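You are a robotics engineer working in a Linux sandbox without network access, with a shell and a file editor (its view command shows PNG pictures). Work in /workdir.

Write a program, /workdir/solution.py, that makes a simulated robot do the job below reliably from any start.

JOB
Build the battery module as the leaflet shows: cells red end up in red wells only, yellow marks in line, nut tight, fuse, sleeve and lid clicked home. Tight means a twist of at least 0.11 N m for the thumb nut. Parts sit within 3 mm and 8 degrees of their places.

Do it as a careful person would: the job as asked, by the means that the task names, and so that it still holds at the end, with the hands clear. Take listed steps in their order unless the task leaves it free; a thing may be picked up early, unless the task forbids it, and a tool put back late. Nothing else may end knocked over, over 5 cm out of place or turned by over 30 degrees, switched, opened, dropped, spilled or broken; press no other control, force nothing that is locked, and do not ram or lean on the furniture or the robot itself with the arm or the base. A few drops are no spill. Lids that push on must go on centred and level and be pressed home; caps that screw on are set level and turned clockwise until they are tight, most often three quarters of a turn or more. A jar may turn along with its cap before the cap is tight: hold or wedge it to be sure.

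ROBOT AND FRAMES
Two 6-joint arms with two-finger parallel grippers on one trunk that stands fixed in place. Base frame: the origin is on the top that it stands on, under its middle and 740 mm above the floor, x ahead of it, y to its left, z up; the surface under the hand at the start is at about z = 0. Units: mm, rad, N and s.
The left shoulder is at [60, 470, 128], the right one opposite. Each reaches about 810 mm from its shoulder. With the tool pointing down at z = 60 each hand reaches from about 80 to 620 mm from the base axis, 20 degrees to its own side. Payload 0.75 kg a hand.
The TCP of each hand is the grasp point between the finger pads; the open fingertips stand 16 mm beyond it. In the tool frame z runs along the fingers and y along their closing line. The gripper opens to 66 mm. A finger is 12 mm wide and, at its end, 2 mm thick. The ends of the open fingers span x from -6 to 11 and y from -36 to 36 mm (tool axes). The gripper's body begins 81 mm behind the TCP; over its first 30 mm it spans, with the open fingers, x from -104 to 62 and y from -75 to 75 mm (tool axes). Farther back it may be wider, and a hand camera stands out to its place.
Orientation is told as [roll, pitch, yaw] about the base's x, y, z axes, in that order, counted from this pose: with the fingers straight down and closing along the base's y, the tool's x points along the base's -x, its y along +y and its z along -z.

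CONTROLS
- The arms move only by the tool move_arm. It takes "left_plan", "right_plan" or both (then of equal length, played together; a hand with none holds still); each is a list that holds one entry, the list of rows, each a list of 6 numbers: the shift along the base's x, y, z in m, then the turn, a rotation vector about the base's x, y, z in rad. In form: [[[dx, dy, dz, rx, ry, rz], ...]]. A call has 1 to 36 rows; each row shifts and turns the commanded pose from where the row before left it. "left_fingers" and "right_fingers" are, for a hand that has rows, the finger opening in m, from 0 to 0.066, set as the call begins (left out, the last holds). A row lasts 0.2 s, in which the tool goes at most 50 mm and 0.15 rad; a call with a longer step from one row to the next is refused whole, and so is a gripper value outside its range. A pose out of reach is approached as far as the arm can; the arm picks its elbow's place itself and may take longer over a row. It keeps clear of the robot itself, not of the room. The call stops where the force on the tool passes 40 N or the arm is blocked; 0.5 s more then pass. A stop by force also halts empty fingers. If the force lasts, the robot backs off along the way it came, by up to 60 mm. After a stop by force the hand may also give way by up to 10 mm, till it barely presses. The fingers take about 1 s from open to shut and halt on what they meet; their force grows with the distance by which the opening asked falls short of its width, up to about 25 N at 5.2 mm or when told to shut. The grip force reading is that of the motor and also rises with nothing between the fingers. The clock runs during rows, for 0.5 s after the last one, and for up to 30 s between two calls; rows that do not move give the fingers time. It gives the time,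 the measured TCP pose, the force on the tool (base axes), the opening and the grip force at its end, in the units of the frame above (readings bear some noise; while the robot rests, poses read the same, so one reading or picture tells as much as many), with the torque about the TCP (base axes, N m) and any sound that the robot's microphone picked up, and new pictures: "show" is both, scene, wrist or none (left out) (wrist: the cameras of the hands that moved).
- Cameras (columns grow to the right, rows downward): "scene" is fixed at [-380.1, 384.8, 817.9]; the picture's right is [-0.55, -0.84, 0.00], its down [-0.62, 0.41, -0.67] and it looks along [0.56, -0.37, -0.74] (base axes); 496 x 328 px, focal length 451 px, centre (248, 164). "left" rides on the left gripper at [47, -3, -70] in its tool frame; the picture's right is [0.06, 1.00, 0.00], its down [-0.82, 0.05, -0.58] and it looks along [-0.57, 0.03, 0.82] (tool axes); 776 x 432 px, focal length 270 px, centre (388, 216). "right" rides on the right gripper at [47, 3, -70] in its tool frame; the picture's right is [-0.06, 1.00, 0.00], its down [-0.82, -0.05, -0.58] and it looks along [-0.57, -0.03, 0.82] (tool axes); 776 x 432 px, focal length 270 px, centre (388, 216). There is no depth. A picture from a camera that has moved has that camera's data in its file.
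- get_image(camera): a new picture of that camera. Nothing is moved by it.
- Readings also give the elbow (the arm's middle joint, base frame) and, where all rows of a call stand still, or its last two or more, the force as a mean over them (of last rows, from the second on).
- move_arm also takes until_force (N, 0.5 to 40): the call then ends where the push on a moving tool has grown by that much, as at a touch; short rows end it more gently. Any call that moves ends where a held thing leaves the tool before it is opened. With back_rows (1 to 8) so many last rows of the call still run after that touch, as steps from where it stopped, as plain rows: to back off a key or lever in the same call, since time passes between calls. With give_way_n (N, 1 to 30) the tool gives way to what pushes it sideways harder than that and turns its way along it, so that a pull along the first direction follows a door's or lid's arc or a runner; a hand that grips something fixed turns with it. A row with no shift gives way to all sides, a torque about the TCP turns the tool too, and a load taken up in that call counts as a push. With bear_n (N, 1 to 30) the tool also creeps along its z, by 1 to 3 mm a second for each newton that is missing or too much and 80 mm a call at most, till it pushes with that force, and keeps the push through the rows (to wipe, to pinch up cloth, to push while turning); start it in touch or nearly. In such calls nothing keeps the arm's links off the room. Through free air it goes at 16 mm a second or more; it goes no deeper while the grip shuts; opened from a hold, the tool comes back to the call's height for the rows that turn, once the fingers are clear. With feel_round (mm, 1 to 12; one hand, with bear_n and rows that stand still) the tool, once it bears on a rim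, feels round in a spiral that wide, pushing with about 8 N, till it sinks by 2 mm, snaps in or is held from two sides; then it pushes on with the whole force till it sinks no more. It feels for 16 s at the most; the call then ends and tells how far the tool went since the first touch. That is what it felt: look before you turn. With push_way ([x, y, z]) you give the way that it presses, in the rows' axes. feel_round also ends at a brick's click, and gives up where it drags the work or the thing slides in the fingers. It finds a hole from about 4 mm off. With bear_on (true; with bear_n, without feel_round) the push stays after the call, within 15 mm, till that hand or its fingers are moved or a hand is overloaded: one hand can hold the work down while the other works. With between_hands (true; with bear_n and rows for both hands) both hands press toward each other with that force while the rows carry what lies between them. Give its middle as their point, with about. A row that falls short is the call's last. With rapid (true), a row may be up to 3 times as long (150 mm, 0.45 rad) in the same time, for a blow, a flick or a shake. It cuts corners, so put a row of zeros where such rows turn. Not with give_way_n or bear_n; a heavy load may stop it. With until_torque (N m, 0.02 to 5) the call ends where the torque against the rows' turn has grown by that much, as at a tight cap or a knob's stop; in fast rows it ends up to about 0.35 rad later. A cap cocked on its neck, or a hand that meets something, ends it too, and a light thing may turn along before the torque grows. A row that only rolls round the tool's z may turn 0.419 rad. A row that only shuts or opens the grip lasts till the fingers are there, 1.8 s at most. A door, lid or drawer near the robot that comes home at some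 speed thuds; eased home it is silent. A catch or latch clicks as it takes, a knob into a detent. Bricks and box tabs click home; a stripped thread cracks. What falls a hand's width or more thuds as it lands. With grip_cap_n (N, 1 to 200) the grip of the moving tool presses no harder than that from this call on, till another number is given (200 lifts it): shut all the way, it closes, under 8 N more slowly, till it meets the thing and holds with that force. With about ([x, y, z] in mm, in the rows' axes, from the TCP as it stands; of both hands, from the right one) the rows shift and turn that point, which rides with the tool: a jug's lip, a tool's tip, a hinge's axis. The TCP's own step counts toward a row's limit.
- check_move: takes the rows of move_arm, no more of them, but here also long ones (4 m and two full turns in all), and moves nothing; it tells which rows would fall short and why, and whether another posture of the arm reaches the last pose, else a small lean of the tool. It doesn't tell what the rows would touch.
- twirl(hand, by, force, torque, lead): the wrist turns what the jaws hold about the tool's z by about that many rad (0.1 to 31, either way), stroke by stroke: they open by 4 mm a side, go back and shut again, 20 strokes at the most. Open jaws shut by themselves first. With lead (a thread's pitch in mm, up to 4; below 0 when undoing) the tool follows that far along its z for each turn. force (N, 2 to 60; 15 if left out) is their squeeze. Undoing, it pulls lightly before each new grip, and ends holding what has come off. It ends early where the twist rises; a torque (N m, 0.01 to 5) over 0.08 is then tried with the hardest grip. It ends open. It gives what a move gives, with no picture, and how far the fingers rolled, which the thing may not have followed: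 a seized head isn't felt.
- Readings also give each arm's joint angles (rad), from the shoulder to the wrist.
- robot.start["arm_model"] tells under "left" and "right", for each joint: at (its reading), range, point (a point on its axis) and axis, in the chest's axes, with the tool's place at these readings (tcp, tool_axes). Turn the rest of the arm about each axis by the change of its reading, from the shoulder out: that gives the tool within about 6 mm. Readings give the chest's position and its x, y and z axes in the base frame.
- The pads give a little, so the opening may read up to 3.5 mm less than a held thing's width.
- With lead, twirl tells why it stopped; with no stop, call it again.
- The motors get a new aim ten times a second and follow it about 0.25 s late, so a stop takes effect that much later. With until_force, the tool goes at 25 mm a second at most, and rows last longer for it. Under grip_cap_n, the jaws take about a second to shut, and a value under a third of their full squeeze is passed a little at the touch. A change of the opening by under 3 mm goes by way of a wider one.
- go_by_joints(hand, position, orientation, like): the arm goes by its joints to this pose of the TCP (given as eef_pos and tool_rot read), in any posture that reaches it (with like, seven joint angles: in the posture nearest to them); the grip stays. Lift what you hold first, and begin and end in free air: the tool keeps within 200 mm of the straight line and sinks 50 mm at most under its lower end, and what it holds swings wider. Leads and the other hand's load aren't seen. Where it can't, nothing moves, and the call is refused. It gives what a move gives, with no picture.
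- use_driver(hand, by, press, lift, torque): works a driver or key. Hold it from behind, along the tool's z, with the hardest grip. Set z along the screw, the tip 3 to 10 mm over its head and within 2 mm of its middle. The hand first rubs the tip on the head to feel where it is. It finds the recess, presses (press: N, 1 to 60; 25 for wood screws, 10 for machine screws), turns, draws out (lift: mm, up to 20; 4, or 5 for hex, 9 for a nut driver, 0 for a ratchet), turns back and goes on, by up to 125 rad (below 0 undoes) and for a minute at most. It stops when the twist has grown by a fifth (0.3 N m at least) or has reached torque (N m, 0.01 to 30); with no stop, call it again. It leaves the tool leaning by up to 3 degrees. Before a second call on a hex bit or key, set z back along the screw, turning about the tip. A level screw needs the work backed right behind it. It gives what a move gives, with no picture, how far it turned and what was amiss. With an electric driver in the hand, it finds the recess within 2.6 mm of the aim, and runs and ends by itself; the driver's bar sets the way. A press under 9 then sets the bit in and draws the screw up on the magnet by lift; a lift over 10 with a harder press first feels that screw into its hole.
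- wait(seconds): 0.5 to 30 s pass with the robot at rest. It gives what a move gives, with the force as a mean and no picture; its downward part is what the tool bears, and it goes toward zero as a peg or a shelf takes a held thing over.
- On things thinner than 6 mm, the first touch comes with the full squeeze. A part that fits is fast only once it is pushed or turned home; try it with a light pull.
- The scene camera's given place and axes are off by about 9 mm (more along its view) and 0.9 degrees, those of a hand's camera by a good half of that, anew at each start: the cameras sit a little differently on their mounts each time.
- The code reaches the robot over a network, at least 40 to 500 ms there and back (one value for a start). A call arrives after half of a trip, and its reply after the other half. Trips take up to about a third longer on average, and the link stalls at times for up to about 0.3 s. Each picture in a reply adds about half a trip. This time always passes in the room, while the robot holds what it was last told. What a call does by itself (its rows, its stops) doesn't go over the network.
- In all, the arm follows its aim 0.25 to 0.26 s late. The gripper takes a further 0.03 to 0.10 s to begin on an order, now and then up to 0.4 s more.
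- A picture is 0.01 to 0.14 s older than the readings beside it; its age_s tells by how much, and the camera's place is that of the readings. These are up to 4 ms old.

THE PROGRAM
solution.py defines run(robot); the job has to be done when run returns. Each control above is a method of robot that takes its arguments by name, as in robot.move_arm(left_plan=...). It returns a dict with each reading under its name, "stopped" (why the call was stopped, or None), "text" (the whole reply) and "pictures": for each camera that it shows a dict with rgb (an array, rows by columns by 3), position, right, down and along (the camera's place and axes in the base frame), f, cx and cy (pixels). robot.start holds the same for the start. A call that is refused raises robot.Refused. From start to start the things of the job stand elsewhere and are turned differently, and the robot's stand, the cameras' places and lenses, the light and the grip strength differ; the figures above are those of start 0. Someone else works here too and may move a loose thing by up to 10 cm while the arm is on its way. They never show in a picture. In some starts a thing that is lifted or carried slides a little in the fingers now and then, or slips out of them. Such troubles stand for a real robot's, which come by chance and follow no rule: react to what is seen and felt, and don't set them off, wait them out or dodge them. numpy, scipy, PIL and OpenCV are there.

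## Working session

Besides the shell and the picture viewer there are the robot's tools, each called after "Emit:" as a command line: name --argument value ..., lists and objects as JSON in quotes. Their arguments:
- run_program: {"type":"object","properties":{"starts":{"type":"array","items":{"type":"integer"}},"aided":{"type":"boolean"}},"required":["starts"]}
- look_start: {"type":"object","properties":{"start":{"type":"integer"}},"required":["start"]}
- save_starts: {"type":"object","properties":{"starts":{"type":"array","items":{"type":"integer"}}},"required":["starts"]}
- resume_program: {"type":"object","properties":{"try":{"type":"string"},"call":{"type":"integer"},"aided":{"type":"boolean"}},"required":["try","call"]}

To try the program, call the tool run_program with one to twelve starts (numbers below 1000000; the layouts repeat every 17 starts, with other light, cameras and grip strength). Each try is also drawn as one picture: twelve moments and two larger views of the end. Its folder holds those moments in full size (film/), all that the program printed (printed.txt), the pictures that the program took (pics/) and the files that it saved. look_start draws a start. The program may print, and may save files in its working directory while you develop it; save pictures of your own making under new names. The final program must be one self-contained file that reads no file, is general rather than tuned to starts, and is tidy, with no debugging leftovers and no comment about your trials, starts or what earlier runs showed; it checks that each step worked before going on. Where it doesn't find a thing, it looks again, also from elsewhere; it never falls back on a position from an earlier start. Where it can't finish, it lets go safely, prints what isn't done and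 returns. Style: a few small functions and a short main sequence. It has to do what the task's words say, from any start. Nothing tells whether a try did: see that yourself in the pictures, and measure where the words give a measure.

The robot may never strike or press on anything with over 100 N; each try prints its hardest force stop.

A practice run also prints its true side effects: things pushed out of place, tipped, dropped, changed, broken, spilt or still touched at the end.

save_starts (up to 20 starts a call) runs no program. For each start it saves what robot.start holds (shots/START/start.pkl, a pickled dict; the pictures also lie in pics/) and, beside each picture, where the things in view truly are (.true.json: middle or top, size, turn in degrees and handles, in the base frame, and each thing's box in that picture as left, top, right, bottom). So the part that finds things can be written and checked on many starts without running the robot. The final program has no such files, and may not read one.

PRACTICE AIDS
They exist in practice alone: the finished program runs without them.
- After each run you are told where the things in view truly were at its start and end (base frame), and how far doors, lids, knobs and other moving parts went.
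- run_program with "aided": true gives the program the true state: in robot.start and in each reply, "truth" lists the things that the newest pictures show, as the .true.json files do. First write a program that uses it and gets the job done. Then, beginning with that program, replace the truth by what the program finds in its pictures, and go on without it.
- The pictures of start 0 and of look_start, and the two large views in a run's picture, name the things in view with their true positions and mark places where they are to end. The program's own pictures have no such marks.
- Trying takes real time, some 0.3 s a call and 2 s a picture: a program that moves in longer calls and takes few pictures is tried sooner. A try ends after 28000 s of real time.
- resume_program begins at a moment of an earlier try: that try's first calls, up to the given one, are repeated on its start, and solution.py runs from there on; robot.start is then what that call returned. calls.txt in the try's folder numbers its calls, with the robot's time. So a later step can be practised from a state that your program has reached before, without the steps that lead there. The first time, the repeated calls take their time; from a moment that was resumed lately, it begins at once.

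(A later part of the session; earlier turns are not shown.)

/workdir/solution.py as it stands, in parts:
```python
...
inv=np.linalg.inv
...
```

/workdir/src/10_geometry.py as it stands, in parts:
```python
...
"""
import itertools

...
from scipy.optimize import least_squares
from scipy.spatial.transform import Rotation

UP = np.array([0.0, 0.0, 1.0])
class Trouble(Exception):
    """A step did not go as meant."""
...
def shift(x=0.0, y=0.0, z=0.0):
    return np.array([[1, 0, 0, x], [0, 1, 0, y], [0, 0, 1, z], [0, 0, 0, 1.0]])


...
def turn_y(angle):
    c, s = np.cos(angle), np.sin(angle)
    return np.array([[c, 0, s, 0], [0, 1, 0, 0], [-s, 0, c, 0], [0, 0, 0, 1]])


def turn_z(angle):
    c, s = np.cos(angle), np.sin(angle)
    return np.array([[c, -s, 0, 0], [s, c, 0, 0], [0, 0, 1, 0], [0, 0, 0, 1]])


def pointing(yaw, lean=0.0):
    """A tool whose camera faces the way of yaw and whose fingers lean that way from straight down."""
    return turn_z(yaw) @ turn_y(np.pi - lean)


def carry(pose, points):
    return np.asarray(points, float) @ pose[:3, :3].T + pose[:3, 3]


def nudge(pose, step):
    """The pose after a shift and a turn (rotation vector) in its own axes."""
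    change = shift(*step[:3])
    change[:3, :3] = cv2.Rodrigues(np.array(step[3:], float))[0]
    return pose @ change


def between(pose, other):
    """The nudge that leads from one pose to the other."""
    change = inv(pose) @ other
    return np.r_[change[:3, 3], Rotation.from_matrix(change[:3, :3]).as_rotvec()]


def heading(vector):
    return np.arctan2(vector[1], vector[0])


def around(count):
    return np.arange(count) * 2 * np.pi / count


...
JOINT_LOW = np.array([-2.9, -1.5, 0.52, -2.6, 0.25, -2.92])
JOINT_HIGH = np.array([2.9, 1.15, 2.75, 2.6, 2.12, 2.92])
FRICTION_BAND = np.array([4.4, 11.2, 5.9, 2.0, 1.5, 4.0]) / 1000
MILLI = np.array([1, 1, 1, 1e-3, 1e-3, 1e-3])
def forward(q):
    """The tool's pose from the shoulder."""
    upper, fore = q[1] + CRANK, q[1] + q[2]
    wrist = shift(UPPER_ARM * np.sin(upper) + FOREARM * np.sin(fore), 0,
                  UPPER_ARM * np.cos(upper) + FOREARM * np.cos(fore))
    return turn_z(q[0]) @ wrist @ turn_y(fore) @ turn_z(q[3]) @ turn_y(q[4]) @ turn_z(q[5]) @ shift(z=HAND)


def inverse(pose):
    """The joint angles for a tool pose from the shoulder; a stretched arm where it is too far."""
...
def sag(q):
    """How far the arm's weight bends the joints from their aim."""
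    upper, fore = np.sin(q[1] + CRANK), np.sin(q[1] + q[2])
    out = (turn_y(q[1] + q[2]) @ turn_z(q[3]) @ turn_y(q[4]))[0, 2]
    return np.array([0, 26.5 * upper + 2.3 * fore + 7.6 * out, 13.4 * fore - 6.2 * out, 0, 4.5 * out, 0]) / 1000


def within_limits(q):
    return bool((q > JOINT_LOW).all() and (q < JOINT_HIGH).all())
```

View /workdir/tmp/a.png

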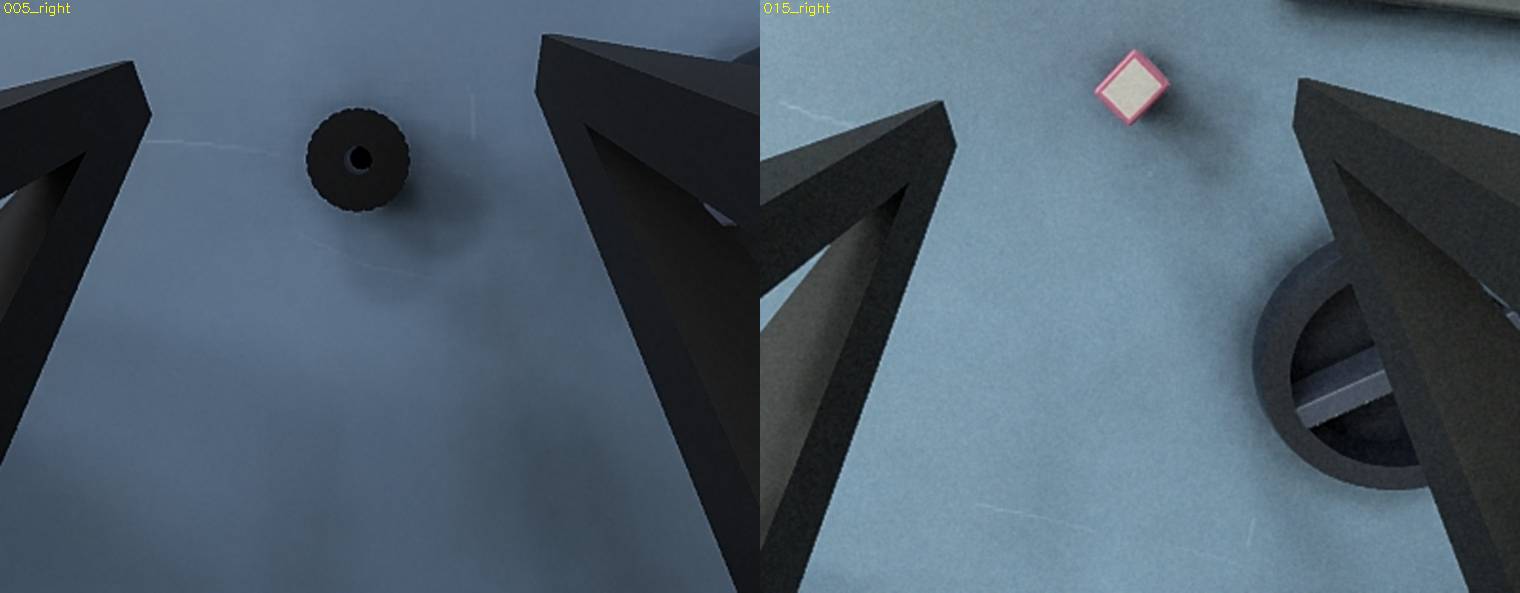

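```bash
cd /workdir && cat > src/20_solids.py <<'E'

# ---------------------------------------------------------------- solids

PAINTS = dict(table=(110, 140, 165), red=(160, 35, 35), white=(175, 175, 170), black=(32, 32, 34),
              steel=(135, 135, 125), blue=(35, 60, 120), yellow=(200, 165, 25), teal=(35, 130, 90),
              green=(25, 100, 40), brass=(130, 95, 30), pink=(190, 90, 130), grey=(100, 100, 100),
              slate=(48, 52, 66), bar=(80, 88, 115), dark=(12, 12, 12), finger=(35, 35, 35))
PAINT = {name: number for number, name in enumerate(PAINTS)}
FAR = 1e9


def strokes(starts, ends):
    """Points along straight edges, with the edges' directions."""
    points, ways = [], []
    for start, end in zip(np.array(starts, float), np.array(ends, float)):
        length = norm(end - start)
        count = int(np.clip(length / 2, 0, 16))
        points.append(np.linspace(start, end, count + 2)[1:-1])
        ways.append(np.tile((end - start) / length, (count, 1)))
    return np.vstack(points), np.vstack(ways)


class Solid:
    """A simple shape whose side, top and bottom each have one paint."""

    def __init__(self, paints, at):
        names = paints.split()
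        self.paints = np.array([PAINT[name] for name in (names + names[-1:] * 2)[:3]])
        self.pose = shift(*at)


class Rod(Solid):
    def __init__(self, paints, low, high, radius, at=(0, 0), bore=0.0):
        super().__init__(paints, at)
        self.low, self.high, self.radius, self.bore = low, high, radius, bore

    def hit(self, eye, rays):
        """How far each ray runs to this solid, and the paint that it meets."""
        square, along = (rays[:, :2] ** 2).sum(1) + 1e-12, rays[:, :2] @ eye[:2]

        def crossings(radius):
            root = np.sqrt(np.maximum(along ** 2 - square * (eye[:2] @ eye[:2] - radius ** 2), 0))
            return (-along - root) / square, (-along + root) / square

        ends = (np.array([[self.low], [self.high]]) - eye[2]) / (rays[:, 2] + 1e-12)
        first, last = crossings(self.radius)
        enter, leave = np.maximum(ends.min(0), first), np.minimum(ends.max(0), last)
        if self.bore:
            first, last = crossings(self.bore)
            enter = np.where((enter > first) & (enter < last), last, enter)
        face = np.where(enter == ends.min(0), 1 + (rays[:, 2] > 0), 0)
        return np.where((enter < leave) & (enter > 0), enter, FAR), self.paints[face]

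    def edges(self, eye):
        angles = heading(eye) + np.array([1, -1]) * np.arccos(min(1, self.radius / (norm(eye[:2]) + 1e-9)))
        flanks = self.radius * np.c_[np.cos(angles), np.sin(angles), [0, 0]]
        points, ways = strokes(flanks + self.low * UP, flanks + self.high * UP)
        for radius, height in itertools.product(filter(None, (self.radius, self.bore)), (self.low, self.high)):
            angles = around(60 if radius > 25 else 24 if radius > 4.8 else 12)
            points = np.vstack([points, np.c_[radius * np.cos(angles), radius * np.sin(angles), height + 0 * angles]])
            ways = np.vstack([ways, np.c_[-np.sin(angles), np.cos(angles), 0 * angles]])
        return points, ways


class Block(Solid):
    def __init__(self, paints, low, high, outline, at=(0, 0), top_outline=None):
        super().__init__(paints, at)
        bottom = np.insert(np.array(outline, float), 2, low, axis=1)
        top = np.insert(np.array(top_outline or outline, float), 2, high, axis=1)
        sides = np.cross(np.roll(bottom, -1, 0) - bottom, top - bottom)
        self.normals = np.vstack([sides, UP, -UP])
        self.levels = np.r_[(sides * bottom).sum(1), high, -low]
        self.faces = np.r_[[0] * len(sides), 1, 2]
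        self.lines = strokes([*top, *bottom, *bottom], [*np.roll(top, -1, 0), *np.roll(bottom, -1, 0), *top])

    def hit(self, eye, rays):
        slopes = self.normals @ rays.T
        runs = (self.levels - self.normals @ eye)[:, None] / (slopes + 1e-12)
        entries = np.where(slopes < 0, runs, -FAR)
        enter, leave = entries.max(0), np.where(slopes >= 0, runs, FAR).min(0)
        return np.where((enter < leave) & (enter > 0), enter, FAR), self.paints[self.faces[entries.argmax(0)]]

    def edges(self, _):
        return self.lines


def oblong(length, width):
    return [(x * length / 2, y * width / 2) for x, y in ((-1, -1), (1, -1), (1, 1), (-1, 1))]


def placed(solids, pose):
    moved = [copy.copy(solid) for solid in solids]
    for solid in moved:
        solid.pose = pose @ solid.pose
    return moved


def cast(solids, eye, rays):
    """How far each ray runs to the nearest solid, and the paint that it meets there."""
    depth, paint = np.full(len(rays), FAR), np.zeros(len(rays), int)
    for solid in solids:
        axes = solid.pose[:3, :3]
        run, met = solid.hit((eye - solid.pose[:3, 3]) @ axes, rays @ axes)
        depth, paint = np.minimum(depth, run), np.where(run < depth, met, paint)
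    return depth, paint


def edges_of(solids, eye):
    """Points on the solids' edges and outlines as seen from the eye, with their directions."""
    points, ways = [], []
    for solid in solids:
        axes = solid.pose[:3, :3]
        own_points, own_ways = solid.edges((eye - solid.pose[:3, 3]) @ axes)
        points.append(carry(solid.pose, own_points))
        ways.append(own_ways @ axes.T)
    return np.vstack(points), np.vstack(ways)

E
cat > src/25_shapes.py <<'E'

# ---------------------------------------------------------------- shapes of the things

WELLS = [(0.0, 0.0, 'red')] + [(24.8 * np.cos(angle), 24.8 * np.sin(angle), paint)
                               for paint, first in (('red', np.pi / 6), ('white', np.pi / 2))
                               for angle in first + around(3)]
FOOT = [Block('grey steel', 0, 8, oblong(120, 130)), Rod('black', 8, 26, 43), Rod('black', 26, 32, 39.5),
        Block('yellow', 8, 24, oblong(8, 10), (-47.2, 0)), Block('blue', 8, 18, oblong(8, 24), (48, 0)),
        *[Block('blue', 8, 18, oblong(24, 8), (0, y)) for y in (-48, 48)],
        *[Block('blue', 8, 18, oblong(10, 8), (-49, y)) for y in (-9.7, 9.7)],
        *[Rod(paint, 29, 53, 12.5, (x, y), bore=11.2) for x, y, paint in WELLS]]
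FINGER = [Block('finger', -60, 16, [(-28, 0), (28, 0), (28, 33), (-28, 33)],
                top_outline=[(-2, 0), (8, 0), (8, 1.5), (-2, 1.5)])]


def fingers(opening):
    finger = placed(FINGER, shift(y=opening / 2))
    return finger + placed(finger, np.diag([1.0, -1, 1, 1]))

E
cat > src/30_vision.py <<'E'

# ---------------------------------------------------------------- seeing

Fit = collections.namedtuple('Fit', 'pose share count information')


def balanced(rgb):
    """The picture with exposure and colour cast evened out by the table's blue."""
    image = rgb.astype(np.float32)
    pixels = image[::4, ::4].reshape(-1, 3)
    red, green, blue = np.log(pixels + 1).T
    table = pixels[(green > 4.1) & (blue - red > 0.15) & (blue - red < 0.75) & (blue > green) & (green > red + 0.05)]
    return image * np.float32(PAINTS['table'] / np.median(table, 0)) if len(table) > 100 else image


def tint(colours):
    logs = np.log(np.asarray(colours, np.float32) + 15)
    return np.stack([logs[..., 0] - logs[..., 1], logs[..., 2] - logs[..., 1], 0.3 * logs.mean(-1)], -1)


TINTS = tint(list(PAINTS.values()))


def sample(image, pixels):
    pixels = pixels.astype(np.float32)
    return cv2.remap(image, pixels[..., 0], pixels[..., 1], cv2.INTER_LINEAR, borderMode=cv2.BORDER_REPLICATE)


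class View:
    """A picture of a hand camera, in which shapes are fitted to the edges that it shows."""

    def __init__(self, arm, picture):
        self.arm, self.q, self.opening = arm, arm.q, arm.opening
        self.image = balanced(picture['rgb'])
        self.focal, self.centre = picture['f'], np.array([picture['cx'], picture['cy']]) - 0.5
        self.locate()

    def locate(self):
        """Takes the camera's place from what is now known of the arm."""
        self.tool = self.arm.tool_at(self.q)
        self.camera = self.tool @ self.arm.mount
        self.eye = self.camera[:3, 3]
        self.fingers = placed(fingers(self.opening), self.tool)

    def project(self, points):
        local = (np.asarray(points) - self.eye) @ self.camera[:3, :3]
        return local[..., :2] / np.maximum(local[..., 2:], 1) * self.focal + self.centre

    def rays(self, pixels):
        return np.c_[(pixels - self.centre) / self.focal, np.ones(len(pixels))] @ self.camera[:3, :3].T

    def frames(self, pixels):
        return (np.abs(pixels - self.centre) < self.centre - 3).all(-1)

    def outline(self, solids, others):
        """The solids' visible edges: points, their normals in the picture and the paints on both sides."""
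        points, ways = edges_of(solids, self.eye)
        pixels = self.project(points)
        normals = (self.project(points + 0.1 * ways) - pixels)[:, ::-1] * [1, -1]
        normals /= norm(normals, axis=1, keepdims=True) + 1e-9
        across = np.vstack([pixels + step * normals for step in (-1.6, -0.4, 0.4, 1.6)])
        depths, paints = (each.reshape(4, -1) for each in cast(solids + others, self.eye, self.rays(across)))
        depth = (points - self.eye) @ self.camera[:3, 2]
        clear = (paints[1] != paints[2]) & (paints[0] == paints[1]) & (paints[2] == paints[3])
        shown = clear & (depths[1:3].max(0) > depth - 0.7) & (depths[1:3].min(0) > depth - 6) & self.frames(pixels)
        return points[shown], normals[shown], paints[1:3, shown]

    def trace(self, pixels, normals, paints, reach):
        """Where the picture passes from one paint to the other near each pixel, and whether it does."""
        steps = np.arange(-reach - 2, reach + 2.1, 0.5)
        line = pixels[:, None] + steps[:, None] * normals[:, None]
        colours = sum(sample(self.image, line + k * (normals[:, ::-1] * [1, -1])[:, None]) for k in (-1, 0, 1)) / 3
        tints, (first, second) = tint(colours), TINTS[paints][:, :, None]
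        gap = norm(second - first, axis=2) + 1e-3
        unlike = ((tints[:, :-8] - first) ** 2).sum(2) + ((tints[:, 8:] - second) ** 2).sum(2)
        passage = ((tints[:, 8:] - tints[:, :-8]) * (second - first)).sum(2) / gap ** 2
        slope = norm(colours[:, 5:-3] - colours[:, 3:-5], axis=2)
        peak = (slope[:, 1:-1] >= slope[:, 2:]) & (slope[:, 1:-1] > slope[:, :-2])
        score = np.sqrt(slope) * np.clip(passage, 0, 0.7) * np.exp(-unlike / (2 * (0.15 + 0.35 * gap) ** 2))
        score = peak * score[:, 1:-1]
        best, rows = score.argmax(1), np.arange(len(pixels))
        before, at, after = (slope[rows, best + k] for k in range(3))
        offsets = steps[5 + best] + 0.25 * (before - after) / np.minimum(before - 2 * at + after, -1e-6)
        found = score[rows, best] > 0.5
        return pixels + (found * offsets)[:, None] * normals, found

    def fit(self, shape, guess, spread, others=(), reaches=(8, 4, 2, 2), start=None):
        """The shape's pose; spread tells how far off the guess may be, in mm and mrad of its own axes."""
        pose, trust = guess if start is None else start, np.diag(1 / (spread * MILLI) ** 2)
        for reach in reaches:
            points, normals, paints = self.outline(placed(shape, pose), self.fingers + list(others))
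            if len(points) < 6:
                return Fit(guess, 0.0, 0, trust)
            targets, found = self.trace(self.project(points), normals, paints, reach)
            own = carry(inv(pose), points)
            for turn in range(6):
                seen = inv(self.camera) @ pose
                local = carry(seen, own)
                misses = ((targets - self.project(carry(pose, own))) * normals).sum(1)
                pulls = np.c_[normals, -(normals * local[:, :2]).sum(1) / local[:, 2]] * self.focal / local[:, 2:]
                pulls = pulls @ seen[:3, :3]
                slopes = np.c_[pulls, np.cross(own, pulls)]
                weights = found / (1 + (misses / max(0.6, reach / 2 / (1 + turn))) ** 2) ** 2
                information = slopes.T @ (weights[:, None] * slopes) + trust
                pull = slopes.T @ (weights * misses) - trust @ between(guess, pose)
                pose = nudge(pose, np.linalg.solve(information, pull))
        good = found & (np.abs(misses) < 1)
        return Fit(pose, good.mean(), good.sum(), information)

    def slide(self, shape, pose, reach, others=()):
        """Moves the shape across the picture to where its edges match best; gives pose and mismatch."""
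        points, normals, paints = self.outline(placed(shape, pose), self.fingers + list(others))
        if len(points) < 6:
            return pose, 1.0
        pixels, every = self.project(points), 1 + len(points) // 150
        probes = np.vstack([pixels - 1.5 * normals, pixels + 1.5 * normals])[::every]
        moves = np.array(list(itertools.product(np.linspace(-reach, reach, 21), repeat=2)))
        spots = probes[:, None] + moves
        unlike = norm(tint(sample(self.image, spots)) - TINTS[paints.ravel()[::every], None], axis=2)
        costs = np.where(self.frames(spots), np.minimum(unlike, 0.6), 0.3).mean(0)
        old, new = self.rays(pixels.mean(0) + [[0, 0], moves[costs.argmin()]])
        drop = points[:, 2].mean() - self.eye[2]
        return shift(*(drop * (new / new[2] - old / old[2]))) @ pose, costs.min()

E
cat > src/40_arm.py <<'E'

# ---------------------------------------------------------------- the arms

class Arm:
    """One arm. It keeps the commanded pose (aim), the joints' slack and the errors of its readings."""

    # camera mount, joint zeros and stand, in mm and mrad
    ERROR_SPREAD = np.array([4, 4, 4, 12, 12, 12, 40, 40, 40, 40, 40, 40, 30, 30, 3, 15, 15])

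    def __init__(self, robot, hand):
        self.robot, self.hand, self.side = robot, hand, 1 if hand == 'left' else -1
        self.shoulder = shift(60, 470 * self.side, 128)
        self.sightings, self.sounds, self.slack = [], '', np.zeros(6)
        self.assume(np.zeros(17))
        self.read(robot.start)
        self.aim = shift(*forward(self.q - sag(self.q))[:3, 3]) @ pointing(0)

    def assume(self, errors):
        self.errors, self.zeros = errors, errors[6:12] / 1000
        mount = turn_z(-0.06 * self.side) @ shift(47.2, 0, -70) @ turn_y(np.radians(-35)) @ turn_z(np.pi / 2)
        self.mount = nudge(mount, errors[:6] * MILLI)
        self.stand = nudge(self.shoulder, np.r_[errors[12:], 0] * MILLI)

    def tool_at(self, q):
        return self.stand @ forward(q + self.zeros)

    def joints_for(self, pose):
        return inverse(inv(self.stand) @ pose) - self.zeros

    @property
    def tool(self):
        return self.tool_at(self.q)

    def note(self, view, fit, of_fingers=False):
        """Keeps a sighting of the foot, or of the own fingers, for the calibration."""
        doubt = 0.25 * inv(fit.information) + np.diag((MILLI * [0.3, 0.3, 0.3, 2, 2, 2]) ** 2)
        self.sightings.append((None if of_fingers else view.q, inv(view.camera) @ fit.pose,
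                               np.linalg.cholesky(inv(doubt)).T))

    def calibrate(self, foot):
        def misses(errors):
            self.assume(errors)
            return np.concatenate([errors / self.ERROR_SPREAD] + [
                weight @ between(np.eye(4) if q is None else inv(self.tool_at(q)) @ foot, self.mount @ seen)
                for q, seen, weight in self.sightings])

        self.assume(least_squares(misses, self.errors, loss='soft_l1', f_scale=2, ftol=1e-4,
                                  x_scale=self.ERROR_SPREAD).x)

    def read(self, reply):
        self.reply, self.opening = reply, reply[f'{self.hand}_gripper_width']
        pose = shift(*reply[f'{self.hand}_eef_pos'])
        pose[:3, :3] = Rotation.from_euler('xyz', reply[f'{self.hand}_tool_rot']).as_matrix()
        self.q = inverse(inv(self.shoulder) @ pose @ pointing(0))

    def send(self, aims, opening=None, **options):
        """Leads the commanded pose through the aims, in rows that are short enough."""
        rows, aim_before, q_before = [], inverse(self.aim), self.q
        for aim in aims:
            step = aim[:3, 3] - self.aim[:3, 3]
            turn = Rotation.from_matrix(aim[:3, :3] @ self.aim[:3, :3].T).as_rotvec()
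            count = int(max(norm(step) / 48, norm(turn) / 0.145)) + 1
            step = np.round(step / count, 1)
            rows += [[*(step / 1000).tolist(), *(turn / count).tolist()]] * count
            self.aim = shift(*(self.aim[:3, 3] + count * step - aim[:3, 3])) @ aim
        if opening is not None:
            options[f'{self.hand}_fingers'] = float(np.clip(opening, 0, 66)) / 1000
        for first in range(0, len(rows), 36):
            self.read(self.robot.move_arm(**{f'{self.hand}_plan': [rows[first:first + 36]]}, **options))
            short = [key for key in self.reply if 'out of reach' in key]
            if self.reply['stopped'] or short:
                self.aim, self.slack = forward(self.q), np.zeros(6)
                raise Trouble(self.reply['stopped'] or short[0])
        asked, went = inverse(self.aim) - aim_before, self.q - q_before
        self.slack = np.where((np.abs(went) > 1e-3) & (asked * went > 0), np.sign(went) * FRICTION_BAND,
                              np.clip(self.slack + asked - went, -FRICTION_BAND, FRICTION_BAND))

    def follow(self, path, **options):
        """Goes through the joint angles of the path, aiming off by the sag and the friction."""
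        aims, slack = [], self.slack
        for before, q in zip([self.q, *path], path):
            slack = np.clip(slack + 3 * (q - before), -FRICTION_BAND, FRICTION_BAND)
            aims.append(forward(q - sag(q) + 0.8 * slack))
        self.send(aims + aims[-1:], **options)

    def line(self, start, end, pace=30):
        """Joint angles along a straight way of the tool."""
        step = between(start, end)
        count = int(max(norm(step[:3]), 300 * norm(step[3:])) / pace) + 1
        return [self.joints_for(nudge(start, step * (k + 1) / count)) for k in range(count)]

    def swing(self, start, end):
        """Joint angles along an even turn of all joints."""
        probes = [self.tool_at(q) for q in np.linspace(start, end, 6)]
        steps = [between(*pair) for pair in zip(probes, probes[1:])]
        count = int(5 * max(max(norm(step[:3]) / 36, norm(step[3:]) / 0.12) for step in steps)) + 1
        return list(np.linspace(start, end, count + 1)[1:])

    def push(self, step, pace=4, **options):
        """Shifts the commanded pose, and leaves the tool to follow as far as it can."""
        count = int(norm(step) / pace) + 1
        aims = [shift(*(np.asarray(step) * (k + 1) / count)) @ self.aim for k in range(count)]
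        self.send(aims + aims[-1:], **options)

    def steer(self, point, **options):
        """Shifts the tool toward a near point, by so much more as the joints' slack will swallow."""
        tool = self.tool
        rates = np.array([self.joints_for(shift(*axis) @ tool) - self.q for axis in np.eye(3)]).T
        levers = np.array([self.tool_at(self.q + each / 1000)[:3, 3] - tool[:3, 3] for each in np.eye(6)]).T * 1000
        step = wanted = point - tool[:3, 3]
        for _ in range(60):
            wound = self.slack + rates @ step
            step = step + 0.6 * (wanted - levers @ (wound - np.clip(wound, -FRICTION_BAND, FRICTION_BAND)))
        asked = forward(self.q + rates @ step)[:3, 3] - forward(self.q)[:3, 3]
        self.push(asked, **options)

    def grip(self, opening, **options):
        self.send([self.aim] * 2, opening, **options)

    def look(self):
        return View(self, self.robot.get_image(camera=self.hand)['pictures'][self.hand])

E
sed -i 's/^import itertools/import collections\nimport copy\nimport itertools/' src/10_geometry.py
cat > dev/build.sh <<'E'
#!/bin/bash
# build.sh [extra files...] : solution.py = src/* + extras ; dev/sol.py = src/* only
cd /workdir; cat src/*.py > dev/sol.py; cat src/*.py "$@" > solution.py; python -c "import ast;ast.parse(open('solution.py').read())" && wc -l solution.py
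E
chmod +x dev/build.sh
cat > dev/debug.py <<'E'

# ======== debug hooks
import pickle, time, traceback, sys
np.set_printoptions(suppress=True, precision=1, linewidth=170)
LOG = []; TAG = ['']; TRUTH = {}
def remember(reply):
    by = {}
    for t in reply.get('truth') or []: by.setdefault(t['name'], []).append(t)
    TRUTH.update(by)
_look = Arm.look
def look_logged(self):
    reply = self.robot.get_image(camera=self.hand); remember(reply)
    p = reply['pictures'][self.hand]
    view = View(self, p); view.number = len(LOG)
    LOG.append(dict(tag=TAG[0], hand=self.hand, q=self.q, opening=self.opening, errors=self.errors.copy(), png=cv2.imencode('.png', p['rgb'])[1], truth=reply.get('truth'), fits=[]))
    return view
Arm.look = look_logged
def dump(**more): pickle.dump(dict(views=LOG, **more), open('log.pkl', 'wb'))
E
cat > exp/e1.py <<'E'

def facing(arm, target, distance, yaw, lean, aside=0):
    """tool pose whose camera looks at the target through the free upper half of its picture"""
    turn = pointing(yaw, lean); camera = turn @ arm.mount
    way = camera[:3, :3] @ [0, -0.3, 1]
    return shift(*(np.array(target) - distance * way / norm(way) - camera[:3, 3])) @ turn
def go(arm, pose, **kw):
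    q = arm.joints_for(pose)
    if not within_limits(q): print('skip', TAG, q); return False
    try: arm.follow(arm.swing(arm.q, q), **kw)
    except Trouble as e: print('trouble', TAG, e)
    return True
def park(arm): go(arm, shift(300, 440 * arm.side, 260) @ pointing(-.1 * arm.side, .2))
def calib(robot):
    remember(robot.start)
    arms = [Arm(robot, h) for h in ('left', 'right')]
    for arm in arms: park(arm)
    foot = None
    for arm in arms:
        TAG[0] = 'cal'
        go(arm, facing(arm, [260, 0, 30], 340, -arm.side * 1.15, .5)); view = arm.look()
        c = TRUTH['module foot'][0]['centre']; foot = shift(c[0], c[1]); out = heading(foot[:3, 3] - arm.shoulder[:3, 3])
        for k, (d, yaw, lean) in enumerate([(300, 0, .3), (270, 0, .7), (260, .8, .5), (260, 1.5, .25), (260, 0, 0), (260, -1.5, .25), (260, -.8, .5), (400, 0, .8)]):
            if not go(arm, facing(arm, foot[:3, 3] + 30 * UP, d, out + yaw, lean), opening=(66, 66, 40, 20)[k % 4]): continue
            view = arm.look(); guess = foot
            if k < 3: guess = view.slide(FOOT, view.slide(FOOT, foot, 50)[0], 12)[0]
            fit = view.fit(FOOT, guess, np.array([20, 20, 20, 100, 100, 100]))
            print(arm.hand, k, round(fit.share, 2), fit.count, between(foot, fit.pose) / MILLI, arm.tool[2, 3].round())
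            if fit.share > .5: arm.note(view, fit); arm.calibrate(foot)
        print(arm.errors)
        arm.grip(66); park(arm)
    return arms, foot
def run(robot):
    try:
        arms, foot = calib(robot)
        for arm in arms:
            TAG[0] = 'fingers'
            for w in (0, 20, 45, 66): arm.grip(w); arm.send([arm.aim]*3); arm.look()
        for arm in arms:
            out = heading(foot[:3, 3] - arm.shoulder[:3, 3]); rng = np.random.default_rng(1)
            for k in range(3):
                T = shift(z=230) @ foot @ pointing(out + rng.uniform(-1, 1), .15)
                if not go(arm, T): continue
                T = shift(z=-45) @ T; arm.follow(arm.line(arm.tool, T)); print('line', between(shift(*T[:3, 3]), shift(*arm.tool[:3, 3]))[:3], between(T, arm.tool)[3:] * 1000)
                p = T[:3, 3] + [*rng.uniform(-2, 2, 2), 0]; E = []
                for dz in (6, 4, 2, 2, 2, 0, 0):
                    p = p - dz * UP; arm.steer(p); E.append(turn_z(-out)[:3, :3] @ (arm.tool[:3, 3] - p))
                print(*E)
                p = p + [*rng.uniform(-1.5, 1.5, 2), 0]; E = []
                for dz in (0, 0, 0, 2, 2):
                    p = p - dz * UP; arm.steer(p); E.append(turn_z(-out)[:3, :3] @ (arm.tool[:3, 3] - p))
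                print('   ', *E)
            park(arm)
    except Exception: traceback.print_exc(file=sys.stdout)
    dump(errors={a.hand: a.errors for a in arms})
E
dev/build.sh dev/debug.py exp/e1.py
```

```text
567 solution.py
```

Emit:
run_program --starts '[13,8]' --aided true

```text
start 13: the program ran to its end; ended at 195 s after 152 calls; force stops 0; side effects: none; picture: runs/008_start13/film.png
truly, at the start (base frame, mm): battery cell middle [163.0, 184.0, 35.0], turned -26.0 degrees; battery cell middle [255.0, 244.0, 43.0], turned -91.0 degrees; battery cell middle [308.0, 293.0, 43.0], turned -91.0 degrees; battery cell middle [255.0, 194.0, 43.0], turned -91.0 degrees; battery cell middle [307.0, 194.0, 43.0], turned -91.0 degrees; battery cell middle [181.0, 83.0, 35.0], turned 172.0 degrees; battery cell middle [307.0, 243.0, 43.0], turned -91.0 degrees; link plate middle [374.0, 47.0, 25.0], turned -163.0 degrees; control board middle [112.0, -37.0, 8.0], turned 156.0 degrees; thumb nut middle [145.0, -151.0, 10.0], turned 55.0 degrees; pink fuse middle [244.0, -167.0, 12.0], turned -170.0 degrees; module sleeve middle [343.0, -171.0, 68.0], turned -108.0 degrees; module lid middle [445.0, -338.0, 8.0], turned -12.0 degrees; module foot middle [231.0, 0.0, 31.0], turned -90.0 degrees; cell board middle [281.0, 219.0, 11.0], turned -91.0 degrees; leaflet middle [556.0, 60.0, 133.0], turned -85.0 degrees
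truly, at the end (base frame, mm): battery cell middle [163.0, 184.0, 35.0], turned -26.0 degrees; battery cell middle [255.0, 244.0, 43.0], turned -91.0 degrees; battery cell middle [308.0, 293.0, 43.0], turned -91.0 degrees; battery cell middle [255.0, 194.0, 43.0], turned -91.0 degrees; battery cell middle [307.0, 194.0, 43.0], turned -91.0 degrees; battery cell middle [181.0, 83.0, 35.0], turned 172.0 degrees; battery cell middle [307.0, 243.0, 43.0], turned -91.0 degrees; link plate middle [374.0, 47.0, 25.0], turned -163.0 degrees; contact pillar middle [460.0, -213.0, 8.0], turned -75.0 degrees; control board middle [112.0, -37.0, 8.0], turned 156.0 degrees; module sleeve middle [343.0, -171.0, 68.0], turned -108.0 degrees; module lid middle [445.0, -338.0, 8.0], turned -12.0 degrees; parts board middle [210.0, -295.0, 8.0], turned -90.0 degrees; cell board middle [281.0, 219.0, 11.0], turned -91.0 degrees; ring binder middle [610.0, -600.0, 159.0], turned -88.0 degrees; pencil middle [643.0, -444.0, 89.0], turned -29.0 degrees
 17.7 -36.2 -25.6] 218.0
left 1 0.72 258 [-0.7 -1.5 -1.2 -6.  -2.  -3.8] 147.0
left 2 0.85 318 [-7.6 -2.9 -3.7 -1.2 12.4 -2.3] 165.0
left 3 0.91 355 [-0.3 -0.4  0.4 -0.8 -1.5 -1.4] 193.0
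left 4 0.85 322 [ 0.2 -0.3 -0.1  0.1  0.3 -0.4] 206.0
left 5 0.87 350 [-0.7 -0.2 -0.5 -2.5 -2.2  2.9] 193.0
left 6 0.81 263 [-0.1 -0.5 -0.2  3.4 -2.1  0.4] 165.0
left 7 0.73 287 [ 2.2 -2.3 -0.5 -6.  -0.8 -6.3] 182.0
[  0.4   4.6   2.3  -6.   -4.4  -4.2  16.1   6.4   4.  -34.4   4.2  -8.   -4.3   1.2  -1.3  -9.1  -3.1]
right 0 0.85 329 [ 15.  -13.5   0.1 -44.4 -23.1  14.2] 215.0
right 1 0.84 301 [-0.5 -3.8  1.3  9.6 -0.5 -0.4] 146.0
right 2 0.85 277 [ 1.9  1.8  0.3 -2.9  0.1 -0.3] 170.0
right 3 0.88 350 [ 0.4  0.3  0.6 -4.4 -6.5 -0.3] 198.0
right 4 0.91 346 [-0.2 -0.   0.4 -2.5  6.2  0.3] 209.0
right 5 0.87 370 [-1.8 -0.9 -0.1 -2.2  8.4  1. ] 198.0
right 6 0.89 338 [ 0.1 -0.5 -0.2 -2.  -2.8 -0.2] 172.0
right 7 0.85 340 [ 1.8  3.1 -0.3  8.6 -3.5 -4.4] 191.0
[  3.   -4.3   4.   -5.2   2.9   1.2  -7.9   7.9  -9.5  22.9 -17.1   5.7  -9.9  -1.8  -2.4  10.    5.4]
line [-1.   0.3 -3.1] [1.8 5.2 4.5]
[ 0.1  0.9 -0.7] [0.2 0.4 1.7] [ 0.8 -0.6  0.5] [-0.6  0.  -2.9] [-0.5  0.1 -0.9] [-0.1  0.1 -0.9] [-0.3 -0.1 -0.6]
    [-0.1 -0.2  0.5] [ 0.  -0.1  0.5] [ 0.6  0.9 -0.2] [0.5 0.2 1.7] [ 1.7 -0.1  1.6]
line [-1.2  0.1 -1.3] [0.5 0.6 5.7]
[0.3 0.4 0.7] [-0.1  0.6  1.3] [-0.4 -0.2 -0.9] [-0.2 -0.1  0.6] [ 0.1 -0.2  1.3] [-0.7 -0.1 -1.7] [-0.1 -0.2  4.3]
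    [-0.2  0.3  0.3] [0.1 0.1 0.2] [-0.2  0.  -0.8] [ 0.1 -0.2  1.1] [ 0.2 -0.  -0.8]
line [-0.4  0.1 -0.6] [0.2 0.4 1.9]
[-0.   0.4  0.1] [0.1 0.2 0. ] [-0.5  0.1 -1.3] [-0.3  0.2 -0.3] [ 0.   0.2 -0.1] [-0.1  0.1  0.8] [-0.2 -0.2 -1. ]
    [-0.1 -0.8 -0.1] [0.1 0.1 0.5] [-0.3  0.3 -0.3] [0.6 0.  1. ] [-0.3  0.   0.3]
line [-0.5  1.1 -3. ] [ 0.5 -1.8 -8.9]
[ 0.9 -0.3  0.2] [-1.3 -0.2 -0.1] [-0.1 -0.3 -0.2] [-0.1 -0.   0.5] [ 0.2 -0.1  0.3] [-0.6 -0.2 -0.4] [-0.1 -0.1 -0.3]
    [ 0.3  1.5 -0. ] [ 0.1 -0.2 -0. ] [-0.5 -0.3 -0. ] [ 0.4 -0.3  0.8] [ 0.3 -0.3  1.4]
line [ 1.5  0.6 -2.6] [-1.7  0.2 -5.8]
[0.2 0.4 0.8] [-0.4  0.3  0. ] [-0.   0.6 -0.7] [0.2 0.5 0.2] [-0.9  0.7 -1.3] [-0.9  0.7 -1.1] [-0.   0.4 -0.4]
    [ 0.7  1.  -0.4] [0.2 1.3 0.3] [-0.5  0.   0.6] [-0.2 -0.1  0.5] [-0.3 -0.2  0.8]
line [-0.8  1.1 -2.4] [-1.  -0.8 -7. ]
[ 0.2  0.4 -0. ] [-0.3  0.1  0.2] [-0.  -0.3  0.2] [ 0.4 -0.4  0.6] [-0.3 -0.2 -0.7] [-0.4 -0.2 -0.5] [ 0.5 -0.4 -0.4]
    [-0.4  0.8  0.4] [-0.4  0.1 -0.3] [ 0.  -0.3 -0.2] [ 0.1 -0.2  0.3] [ 0.2 -0.1  0.5]

start 8: the program ran to its end; ended at 242 s after 152 calls; force stops 0; side effects: none; picture: runs/008_start8/film.png
truly, at the start (base frame, mm): battery cell middle [198.0, 259.0, 35.0], turned -115.0 degrees; battery cell middle [326.0, 245.0, 43.0], turned -103.0 degrees; battery cell middle [388.0, 282.0, 43.0], turned -103.0 degrees; battery cell middle [314.0, 196.0, 43.0], turned -103.0 degrees; battery cell middle [365.0, 184.0, 43.0], turned -103.0 degrees; battery cell middle [112.0, 24.0, 35.0], turned 97.0 degrees; battery cell middle [376.0, 233.0, 43.0], turned -103.0 degrees; link plate middle [169.0, -72.0, 25.0], turned 2.0 degrees; contact pillar middle [296.0, -106.0, 8.0], turned -26.0 degrees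; contact pillar middle [417.0, -204.0, 8.0], turned 46.0 degrees; control board middle [531.0, -246.0, 23.0], turned -107.0 degrees; thumb nut middle [439.0, -322.0, 10.0], turned 99.0 degrees; pink fuse middle [255.0, -113.0, 12.0], turned -103.0 degrees; module sleeve middle [432.0, -21.0, 68.0], turned -4.0 degrees; module lid middle [528.0, -245.0, 8.0], turned 31.0 degrees; module foot middle [281.0, 0.0, 31.0], turned -90.0 degrees
truly, at the end (base frame, mm): battery cell middle [198.0, 259.0, 35.0], turned -115.0 degrees; battery cell middle [326.0, 245.0, 43.0], turned -103.0 degrees; battery cell middle [388.0, 282.0, 43.0], turned -103.0 degrees; battery cell middle [314.0, 196.0, 43.0], turned -103.0 degrees; battery cell middle [365.0, 184.0, 43.0], turned -103.0 degrees; battery cell middle [112.0, 24.0, 35.0], turned 97.0 degrees; battery cell middle [376.0, 233.0, 43.0], turned -103.0 degrees; link plate middle [169.0, -72.0, 25.0], turned 2.0 degrees; contact pillar middle [296.0, -106.0, 8.0], turned -26.0 degrees; contact pillar middle [417.0, -204.0, 8.0], turned 46.0 degrees; control board middle [531.0, -246.0, 23.0], turned -107.0 degrees; thumb nut middle [439.0, -322.0, 10.0], turned 99.0 degrees; pink fuse middle [255.0, -113.0, 12.0], turned -103.0 degrees; module sleeve middle [432.0, -21.0, 68.0], turned -4.0 degrees; module lid middle [528.0, -245.0, 8.0], turned 31.0 degrees; parts board middle [260.0, -295.0, 8.0], turned -90.0 degrees
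eft 1 0.66 241 [-1.6 -0.2 -0.5 -2.   4.6 -1.4] 147.0
left 2 0.75 296 [-8.   3.2 -2.1  9.6 11.8 -2. ] 168.0
left 3 0.84 357 [  3.3  -0.9  -0.7 -16.5 -10.1  -4.1] 196.0
left 4 0.8 321 [-0.4  1.5 -0.1 -0.9 -9.9  3.7] 209.0
left 5 0.76 312 [ -0.2  -0.5  -0.   -4.4 -11.4   3.7] 195.0
left 6 0.69 247 [ 0.1  0.2 -0.3 -6.3 -8.6 -1.3] 166.0
left 7 0.67 276 [  2.3  -4.6  -0.9  -8.2   3.7 -29.6] 186.0
[ -4.1   0.5  -1.7  -7.1 -11.1  -5.3   5.4  10.4  -2.2 -10.7  14.1  -0.   -2.9   0.7  -2.2  -5.   -7.8]
right 0 0.72 265 [ 16.4   4.2   1.  -13.2 -40.6 -36.7] 215.0
right 1 0.67 247 [-3.3  3.3  0.9 17.1 10.6  2.7] 147.0
right 2 0.67 219 [-4.9 -6.5  1.9 -7.1 -1.  -0.4] 163.0
right 3 0.74 268 [ -3.8   2.   -1.4 -15.9   4.4  -2. ] 189.0
right 4 0.78 321 [-1.  -0.9  0.4  1.1 11.3  6.7] 204.0
right 5 0.69 310 [-1.   0.1  1.  16.5 -7.5  6.6] 192.0
right 6 0.75 296 [-1.4 -0.6  0.3 -2.8  7.8 -1.1] 166.0
right 7 0.66 264 [  7.    9.2  -3.4  11.2 -10.9 -10.2] 190.0
[ -2.8  -0.4  -4.    3.    3.5  -0.7  -4.9  34.3   1.   50.6   0.4 -48.    2.7  -6.9   0.9  25.6 -12. ]
line [-0.7 -0.  -0.5] [1.2 0.6 3.6]
[-0.4 -0.4 -0.2] [-0.   0.  -0.4] [0.4 0.2 0.5] [-0.2 -0.   0.5] [-0.7  0.  -0.9] [-1.1 -0.1  3.3] [1.2 0.1 2.5]
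    [-0.2  0.8 -1.3] [-0.8 -1.2 -1.1] [ 0.6  0.4 -3.7] [-0.   0.8 -0.8] [0.8 0.1 1.2]
line [ 0.3 -0.6 -0.5] [-0.4  2.2  1.6]
[-0.8 -1.1  0.3] [-0.4  0.  -0.9] [0.2 0.1 1.3] [-0.2  0.2 -0.5] [-0.4 -0.2 -0.6] [-0.5 -0.2 -0.5] [-0.  -0.1 -0.3]
    [-0.6  0.5  0.7] [0.1 0.1 1.1] [ 0.3 -0.   1.1] [ 0.2 -0.5  0.6] [-0.1 -0.1 -0.5]
line [ 0.3  0.2 -0.3] [ 0.7 -1.5  7.2]
[-0.8 -0.3 -0.6] [ 0.4 -0.1  0.5] [-0.1 -0.1 -0.1] [-0.9 -0.  -0.7] [0.4 0.7 0.5] [-0.3  0.4  0.4] [ 0.  -0.6 -0.7]
    [-0.2 -0.8 -0.6] [-0.3  1.3  0. ] [0.1 1.  0.1] [ 0.2 -1.1  1. ] [-0.1 -0.4 -1.5]
line [-1.   0.3 -1.8] [-6.1 -3.6 -5.4]
[-0.4 -1.9  0.1] [ 0.6 -0.4  1.5] [-0.1  0.  -1.2] [0.2 0.2 0.9] [-0.1  0.1 -0.2] [ 0.   0.1 -0.1] [-0.  -0.1  0. ]
    [-0.   1.4 -1.1] [-1.   0.1 -1.2] [-0.4 -0.1 -0.9] [ 0.5 -0.1  1.5] [0.9 0.1 2.2]
line [ 1.3  0.1 -2.3] [-0.2 -1.5 -9.8]
[-0.3  0.3  1.2] [ 0.   0.1 -0.7] [-0.1  0.1  0.6] [-0.2  0.1 -0.8] [-0.7  0.  -0.7] [-0.7 -0.  -0.5] [ 0.2  0.  -0. ]
    [ 0.   0.7 -0.1] [0.1 0.6 0.2] [0.1 0.5 0.4] [ 0.3 -1.   0.2] [ 0. -1.  0.]
line [-0.8  0.1 -2.1] [-0.2 -7.2 -3.2]
[-0.1  0.6  0.2] [ 0.4 -0.7  0.7] [-0.8 -1.  -0.6] [ 0.2 -0.   1.4] [ 0.   0.2 -0.8] [-0.6  0.4 -0.7] [ 0.3  0.1 -0.7]
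    [-0.4  0.6 -0.4] [0.4 0.2 0.3] [ 0.1 -0.1  0.4] [ 0.3 -0.2  1.7] [-0.5 -0.1 -0.7]
```

```bash
cd /workdir && cat > src/45_ways.py <<'E'

# ---------------------------------------------------------------- keeping clear

TRUNK = [(0, 0, 48, 110), (0, 0, 34, 250), (-40, 0, 34, 600)]
HAND_BODY = np.array([(x, y, -75) for x in (-25, 25) for y in np.linspace(-78, 78, 9)]
                     + [(x, y, -73) for x in (45, 64) for y in (-10, 10)]
                     + [(x, y, z) for x, z in ((-65, -88), (-90, -88), (-112, -110)) for y in (-25, 0, 25)]
                     + [(x, y, z) for x in (-35, 35) for y in (-35, 35) for z in (-150, -220)])


def hand_points(opening):
    """Points on the outside of the hand, in the tool's frame."""
    levels = np.array([0, 6, 12, 20, 30, 42, 58, 76])
    return np.vstack([HAND_BODY] + [np.c_[side * (6 + 0.29 * levels), finger * (opening / 2 + thick), 16 - levels]
                                    for side in (-1, 0, 1) for finger in (-1, 1)
                                    for thick in (0 * levels, 2 + 0.42 * levels)])


def clearance(points, posts):
    """The least distance from the points to any post (x, y, radius, top)."""
    beside = cdist(points[:, :2], posts[:, :2]) - posts[:, 2]
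    return np.maximum(beside, points[:, 2:] - posts[:, 3]).min()


def route(arm, goal, body, posts):
    """Joint angles that lead up, across and down to the goal, no higher than it takes to pass the posts."""
    ends, options = (arm.tool, goal), []
    for pull, rise in itertools.product((0, 0.15, 0.3), range(0, 300, 25)):
        level = min(end[2, 3] for end in ends) + rise
        high = [shift(*(pull * (arm.stand - end)[:2, 3]), max(0, level - end[2, 3])) @ end for end in ends]
        up, down = (np.clip(arm.line(end, top), JOINT_LOW, JOINT_HIGH) for end, top in zip(ends, high))
        across = arm.swing(up[-1], down[-1])
        probes = np.linspace(up[-1], down[-1], 3 * len(across))
        room = min(clearance(carry(arm.tool_at(q), body), posts) for q in probes)
        options.append((room - rise / 50, [*up, *across, *down[-2::-1], arm.joints_for(goal)]))
        if room > 20:
            return options[-1][1]
    return max(options, key=lambda option: option[0])[1]

E
sed -i 's/^from scipy.spatial.transform/from scipy.spatial.distance import cdist\nfrom scipy.spatial.transform/' src/10_geometry.py
cat >> dev/debug.py <<'E'
NOTES = open('notes.txt', 'w', buffering=1)
def say(*a): print(*a, file=NOTES)
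E
python - <<'E'
s=open('/workdir/exp/e1.py').read()
s=s[:s.index('def run')].replace('print(','say(')
s+='''
def true_posts(skip=None):
    P = list(TRUNK)
    for name, ts in TRUTH.items():
        for t in ts:
            c = t['centre']; top = t['foot_top_z'][1]
            if t is skip: continue
            if name == 'leaflet':
                M = shift(c[0], c[1]) @ turn_z(np.radians(t['yaw'] + 90))
                P += [(*carry(M, [x, y, 0])[:2], 12, 10 + 2 * (x + 75)) for x in range(-75, 70, 15) for y in range(-210, 211, 20)]
            elif name in ('cell board', 'parts board', 'ring binder'):
                M = shift(c[0], c[1]) @ turn_z(np.radians(t['yaw'])); a, b = t['size'][0] / 2 - 12, t['size'][1] / 2 - 12
                P += [(*carry(M, [x, y, 0])[:2], 14, top) for x in np.linspace(-a, a, 9) for y in np.linspace(-b, b, 7)]
            else: P.append((c[0], c[1], max(t['size'][:2]) / 2, top))
    return np.array(P, float)
def travel_t(arm, goal, load=(), **kw):
    body = np.vstack([hand_points(arm.opening), *load])
    arm.follow(route(arm, goal, body, true_posts()), **kw)
'''
open('/workdir/exp/base.py','w').write(s)
E
cat > exp/e2.py <<'E'
def run(robot):
    try:
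        arms, foot = calib(robot); rng = np.random.default_rng(2); arm = arms[1]
        for yaw in (-.5, .3, 1.0, 1.6):
            TAG[0] = 'survey'; go(arm, arm.shoulder @ turn_z(yaw) @ shift(370, 0, 130) @ pointing(0, .55)); arm.look()
        def tour(arm, target, near, far, count, room, leans):
            poses = []
            for k in range(4000):
                out = heading(np.array(target) - arm.shoulder[:3, 3])
                T = facing(arm, target, rng.uniform(near, far), out + rng.uniform(-2, 2), rng.uniform(*leans)); q = arm.joints_for(T)
                pts = carry(T, hand_points(66))
                if within_limits(q) and abs(q[3]) < 1.5 and clearance(pts, true_posts()) > room and pts[:, 2].min() > room and norm(pts[:, :2] - arm.shoulder[:2, 3], axis=1).min() > 115: poses.append(T)
                if len(poses) == count: break
            for T in sorted(poses, key=lambda T: arm.joints_for(T)[5]):
                try: travel_t(arm, T); arm.look()
                except Trouble as e: say(TAG, e)
        TAG[0] = 'wide'; tour(arm, foot[:3, 3] + 30 * UP, 170, 420, 22, 45, (-.2, 1.4))
        for name in ('link plate', 'contact pillar', 'control board', 'thumb nut', 'pink fuse', 'module lid', 'module sleeve'):
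            if name not in TRUTH: continue
            t = min(TRUTH[name], key=lambda t: t['centre'][1]); TAG[0] = name; s = max(t['size'])
            tour(arm, t['centre'], 70 + .4 * s, 85 + .7 * s, 3, 14, (.1, .7))
            tour(arm, t['centre'], 70 + .4 * s, 110 + .7 * s, 3, 14, (1.0, 1.3))
            tour(arm, t['centre'], 70 + .4 * s, 110 + .7 * s, 2, 14, (-.7, -.3))
        TAG[0] = 'module foot'; tour(arm, foot[:3, 3] + 30 * UP, 100, 150, 4, 14, (-.5, 1.2))
        travel_t(arm, shift(300, -440, 260) @ pointing(.1, .2)); arm = arms[0]; TAG[0] = 'battery cell'
        for t in TRUTH['battery cell'][:3]: tour(arm, t['centre'], 100, 150, 2, 16, (-.5, 1.2))
    except Exception: traceback.print_exc(file=sys.stdout)
    dump(errors={a.hand: a.errors for a in arms}, truth=TRUTH)
E
dev/build.sh dev/debug.py exp/base.py exp/e2.py
```

```text
632 solution.py
```

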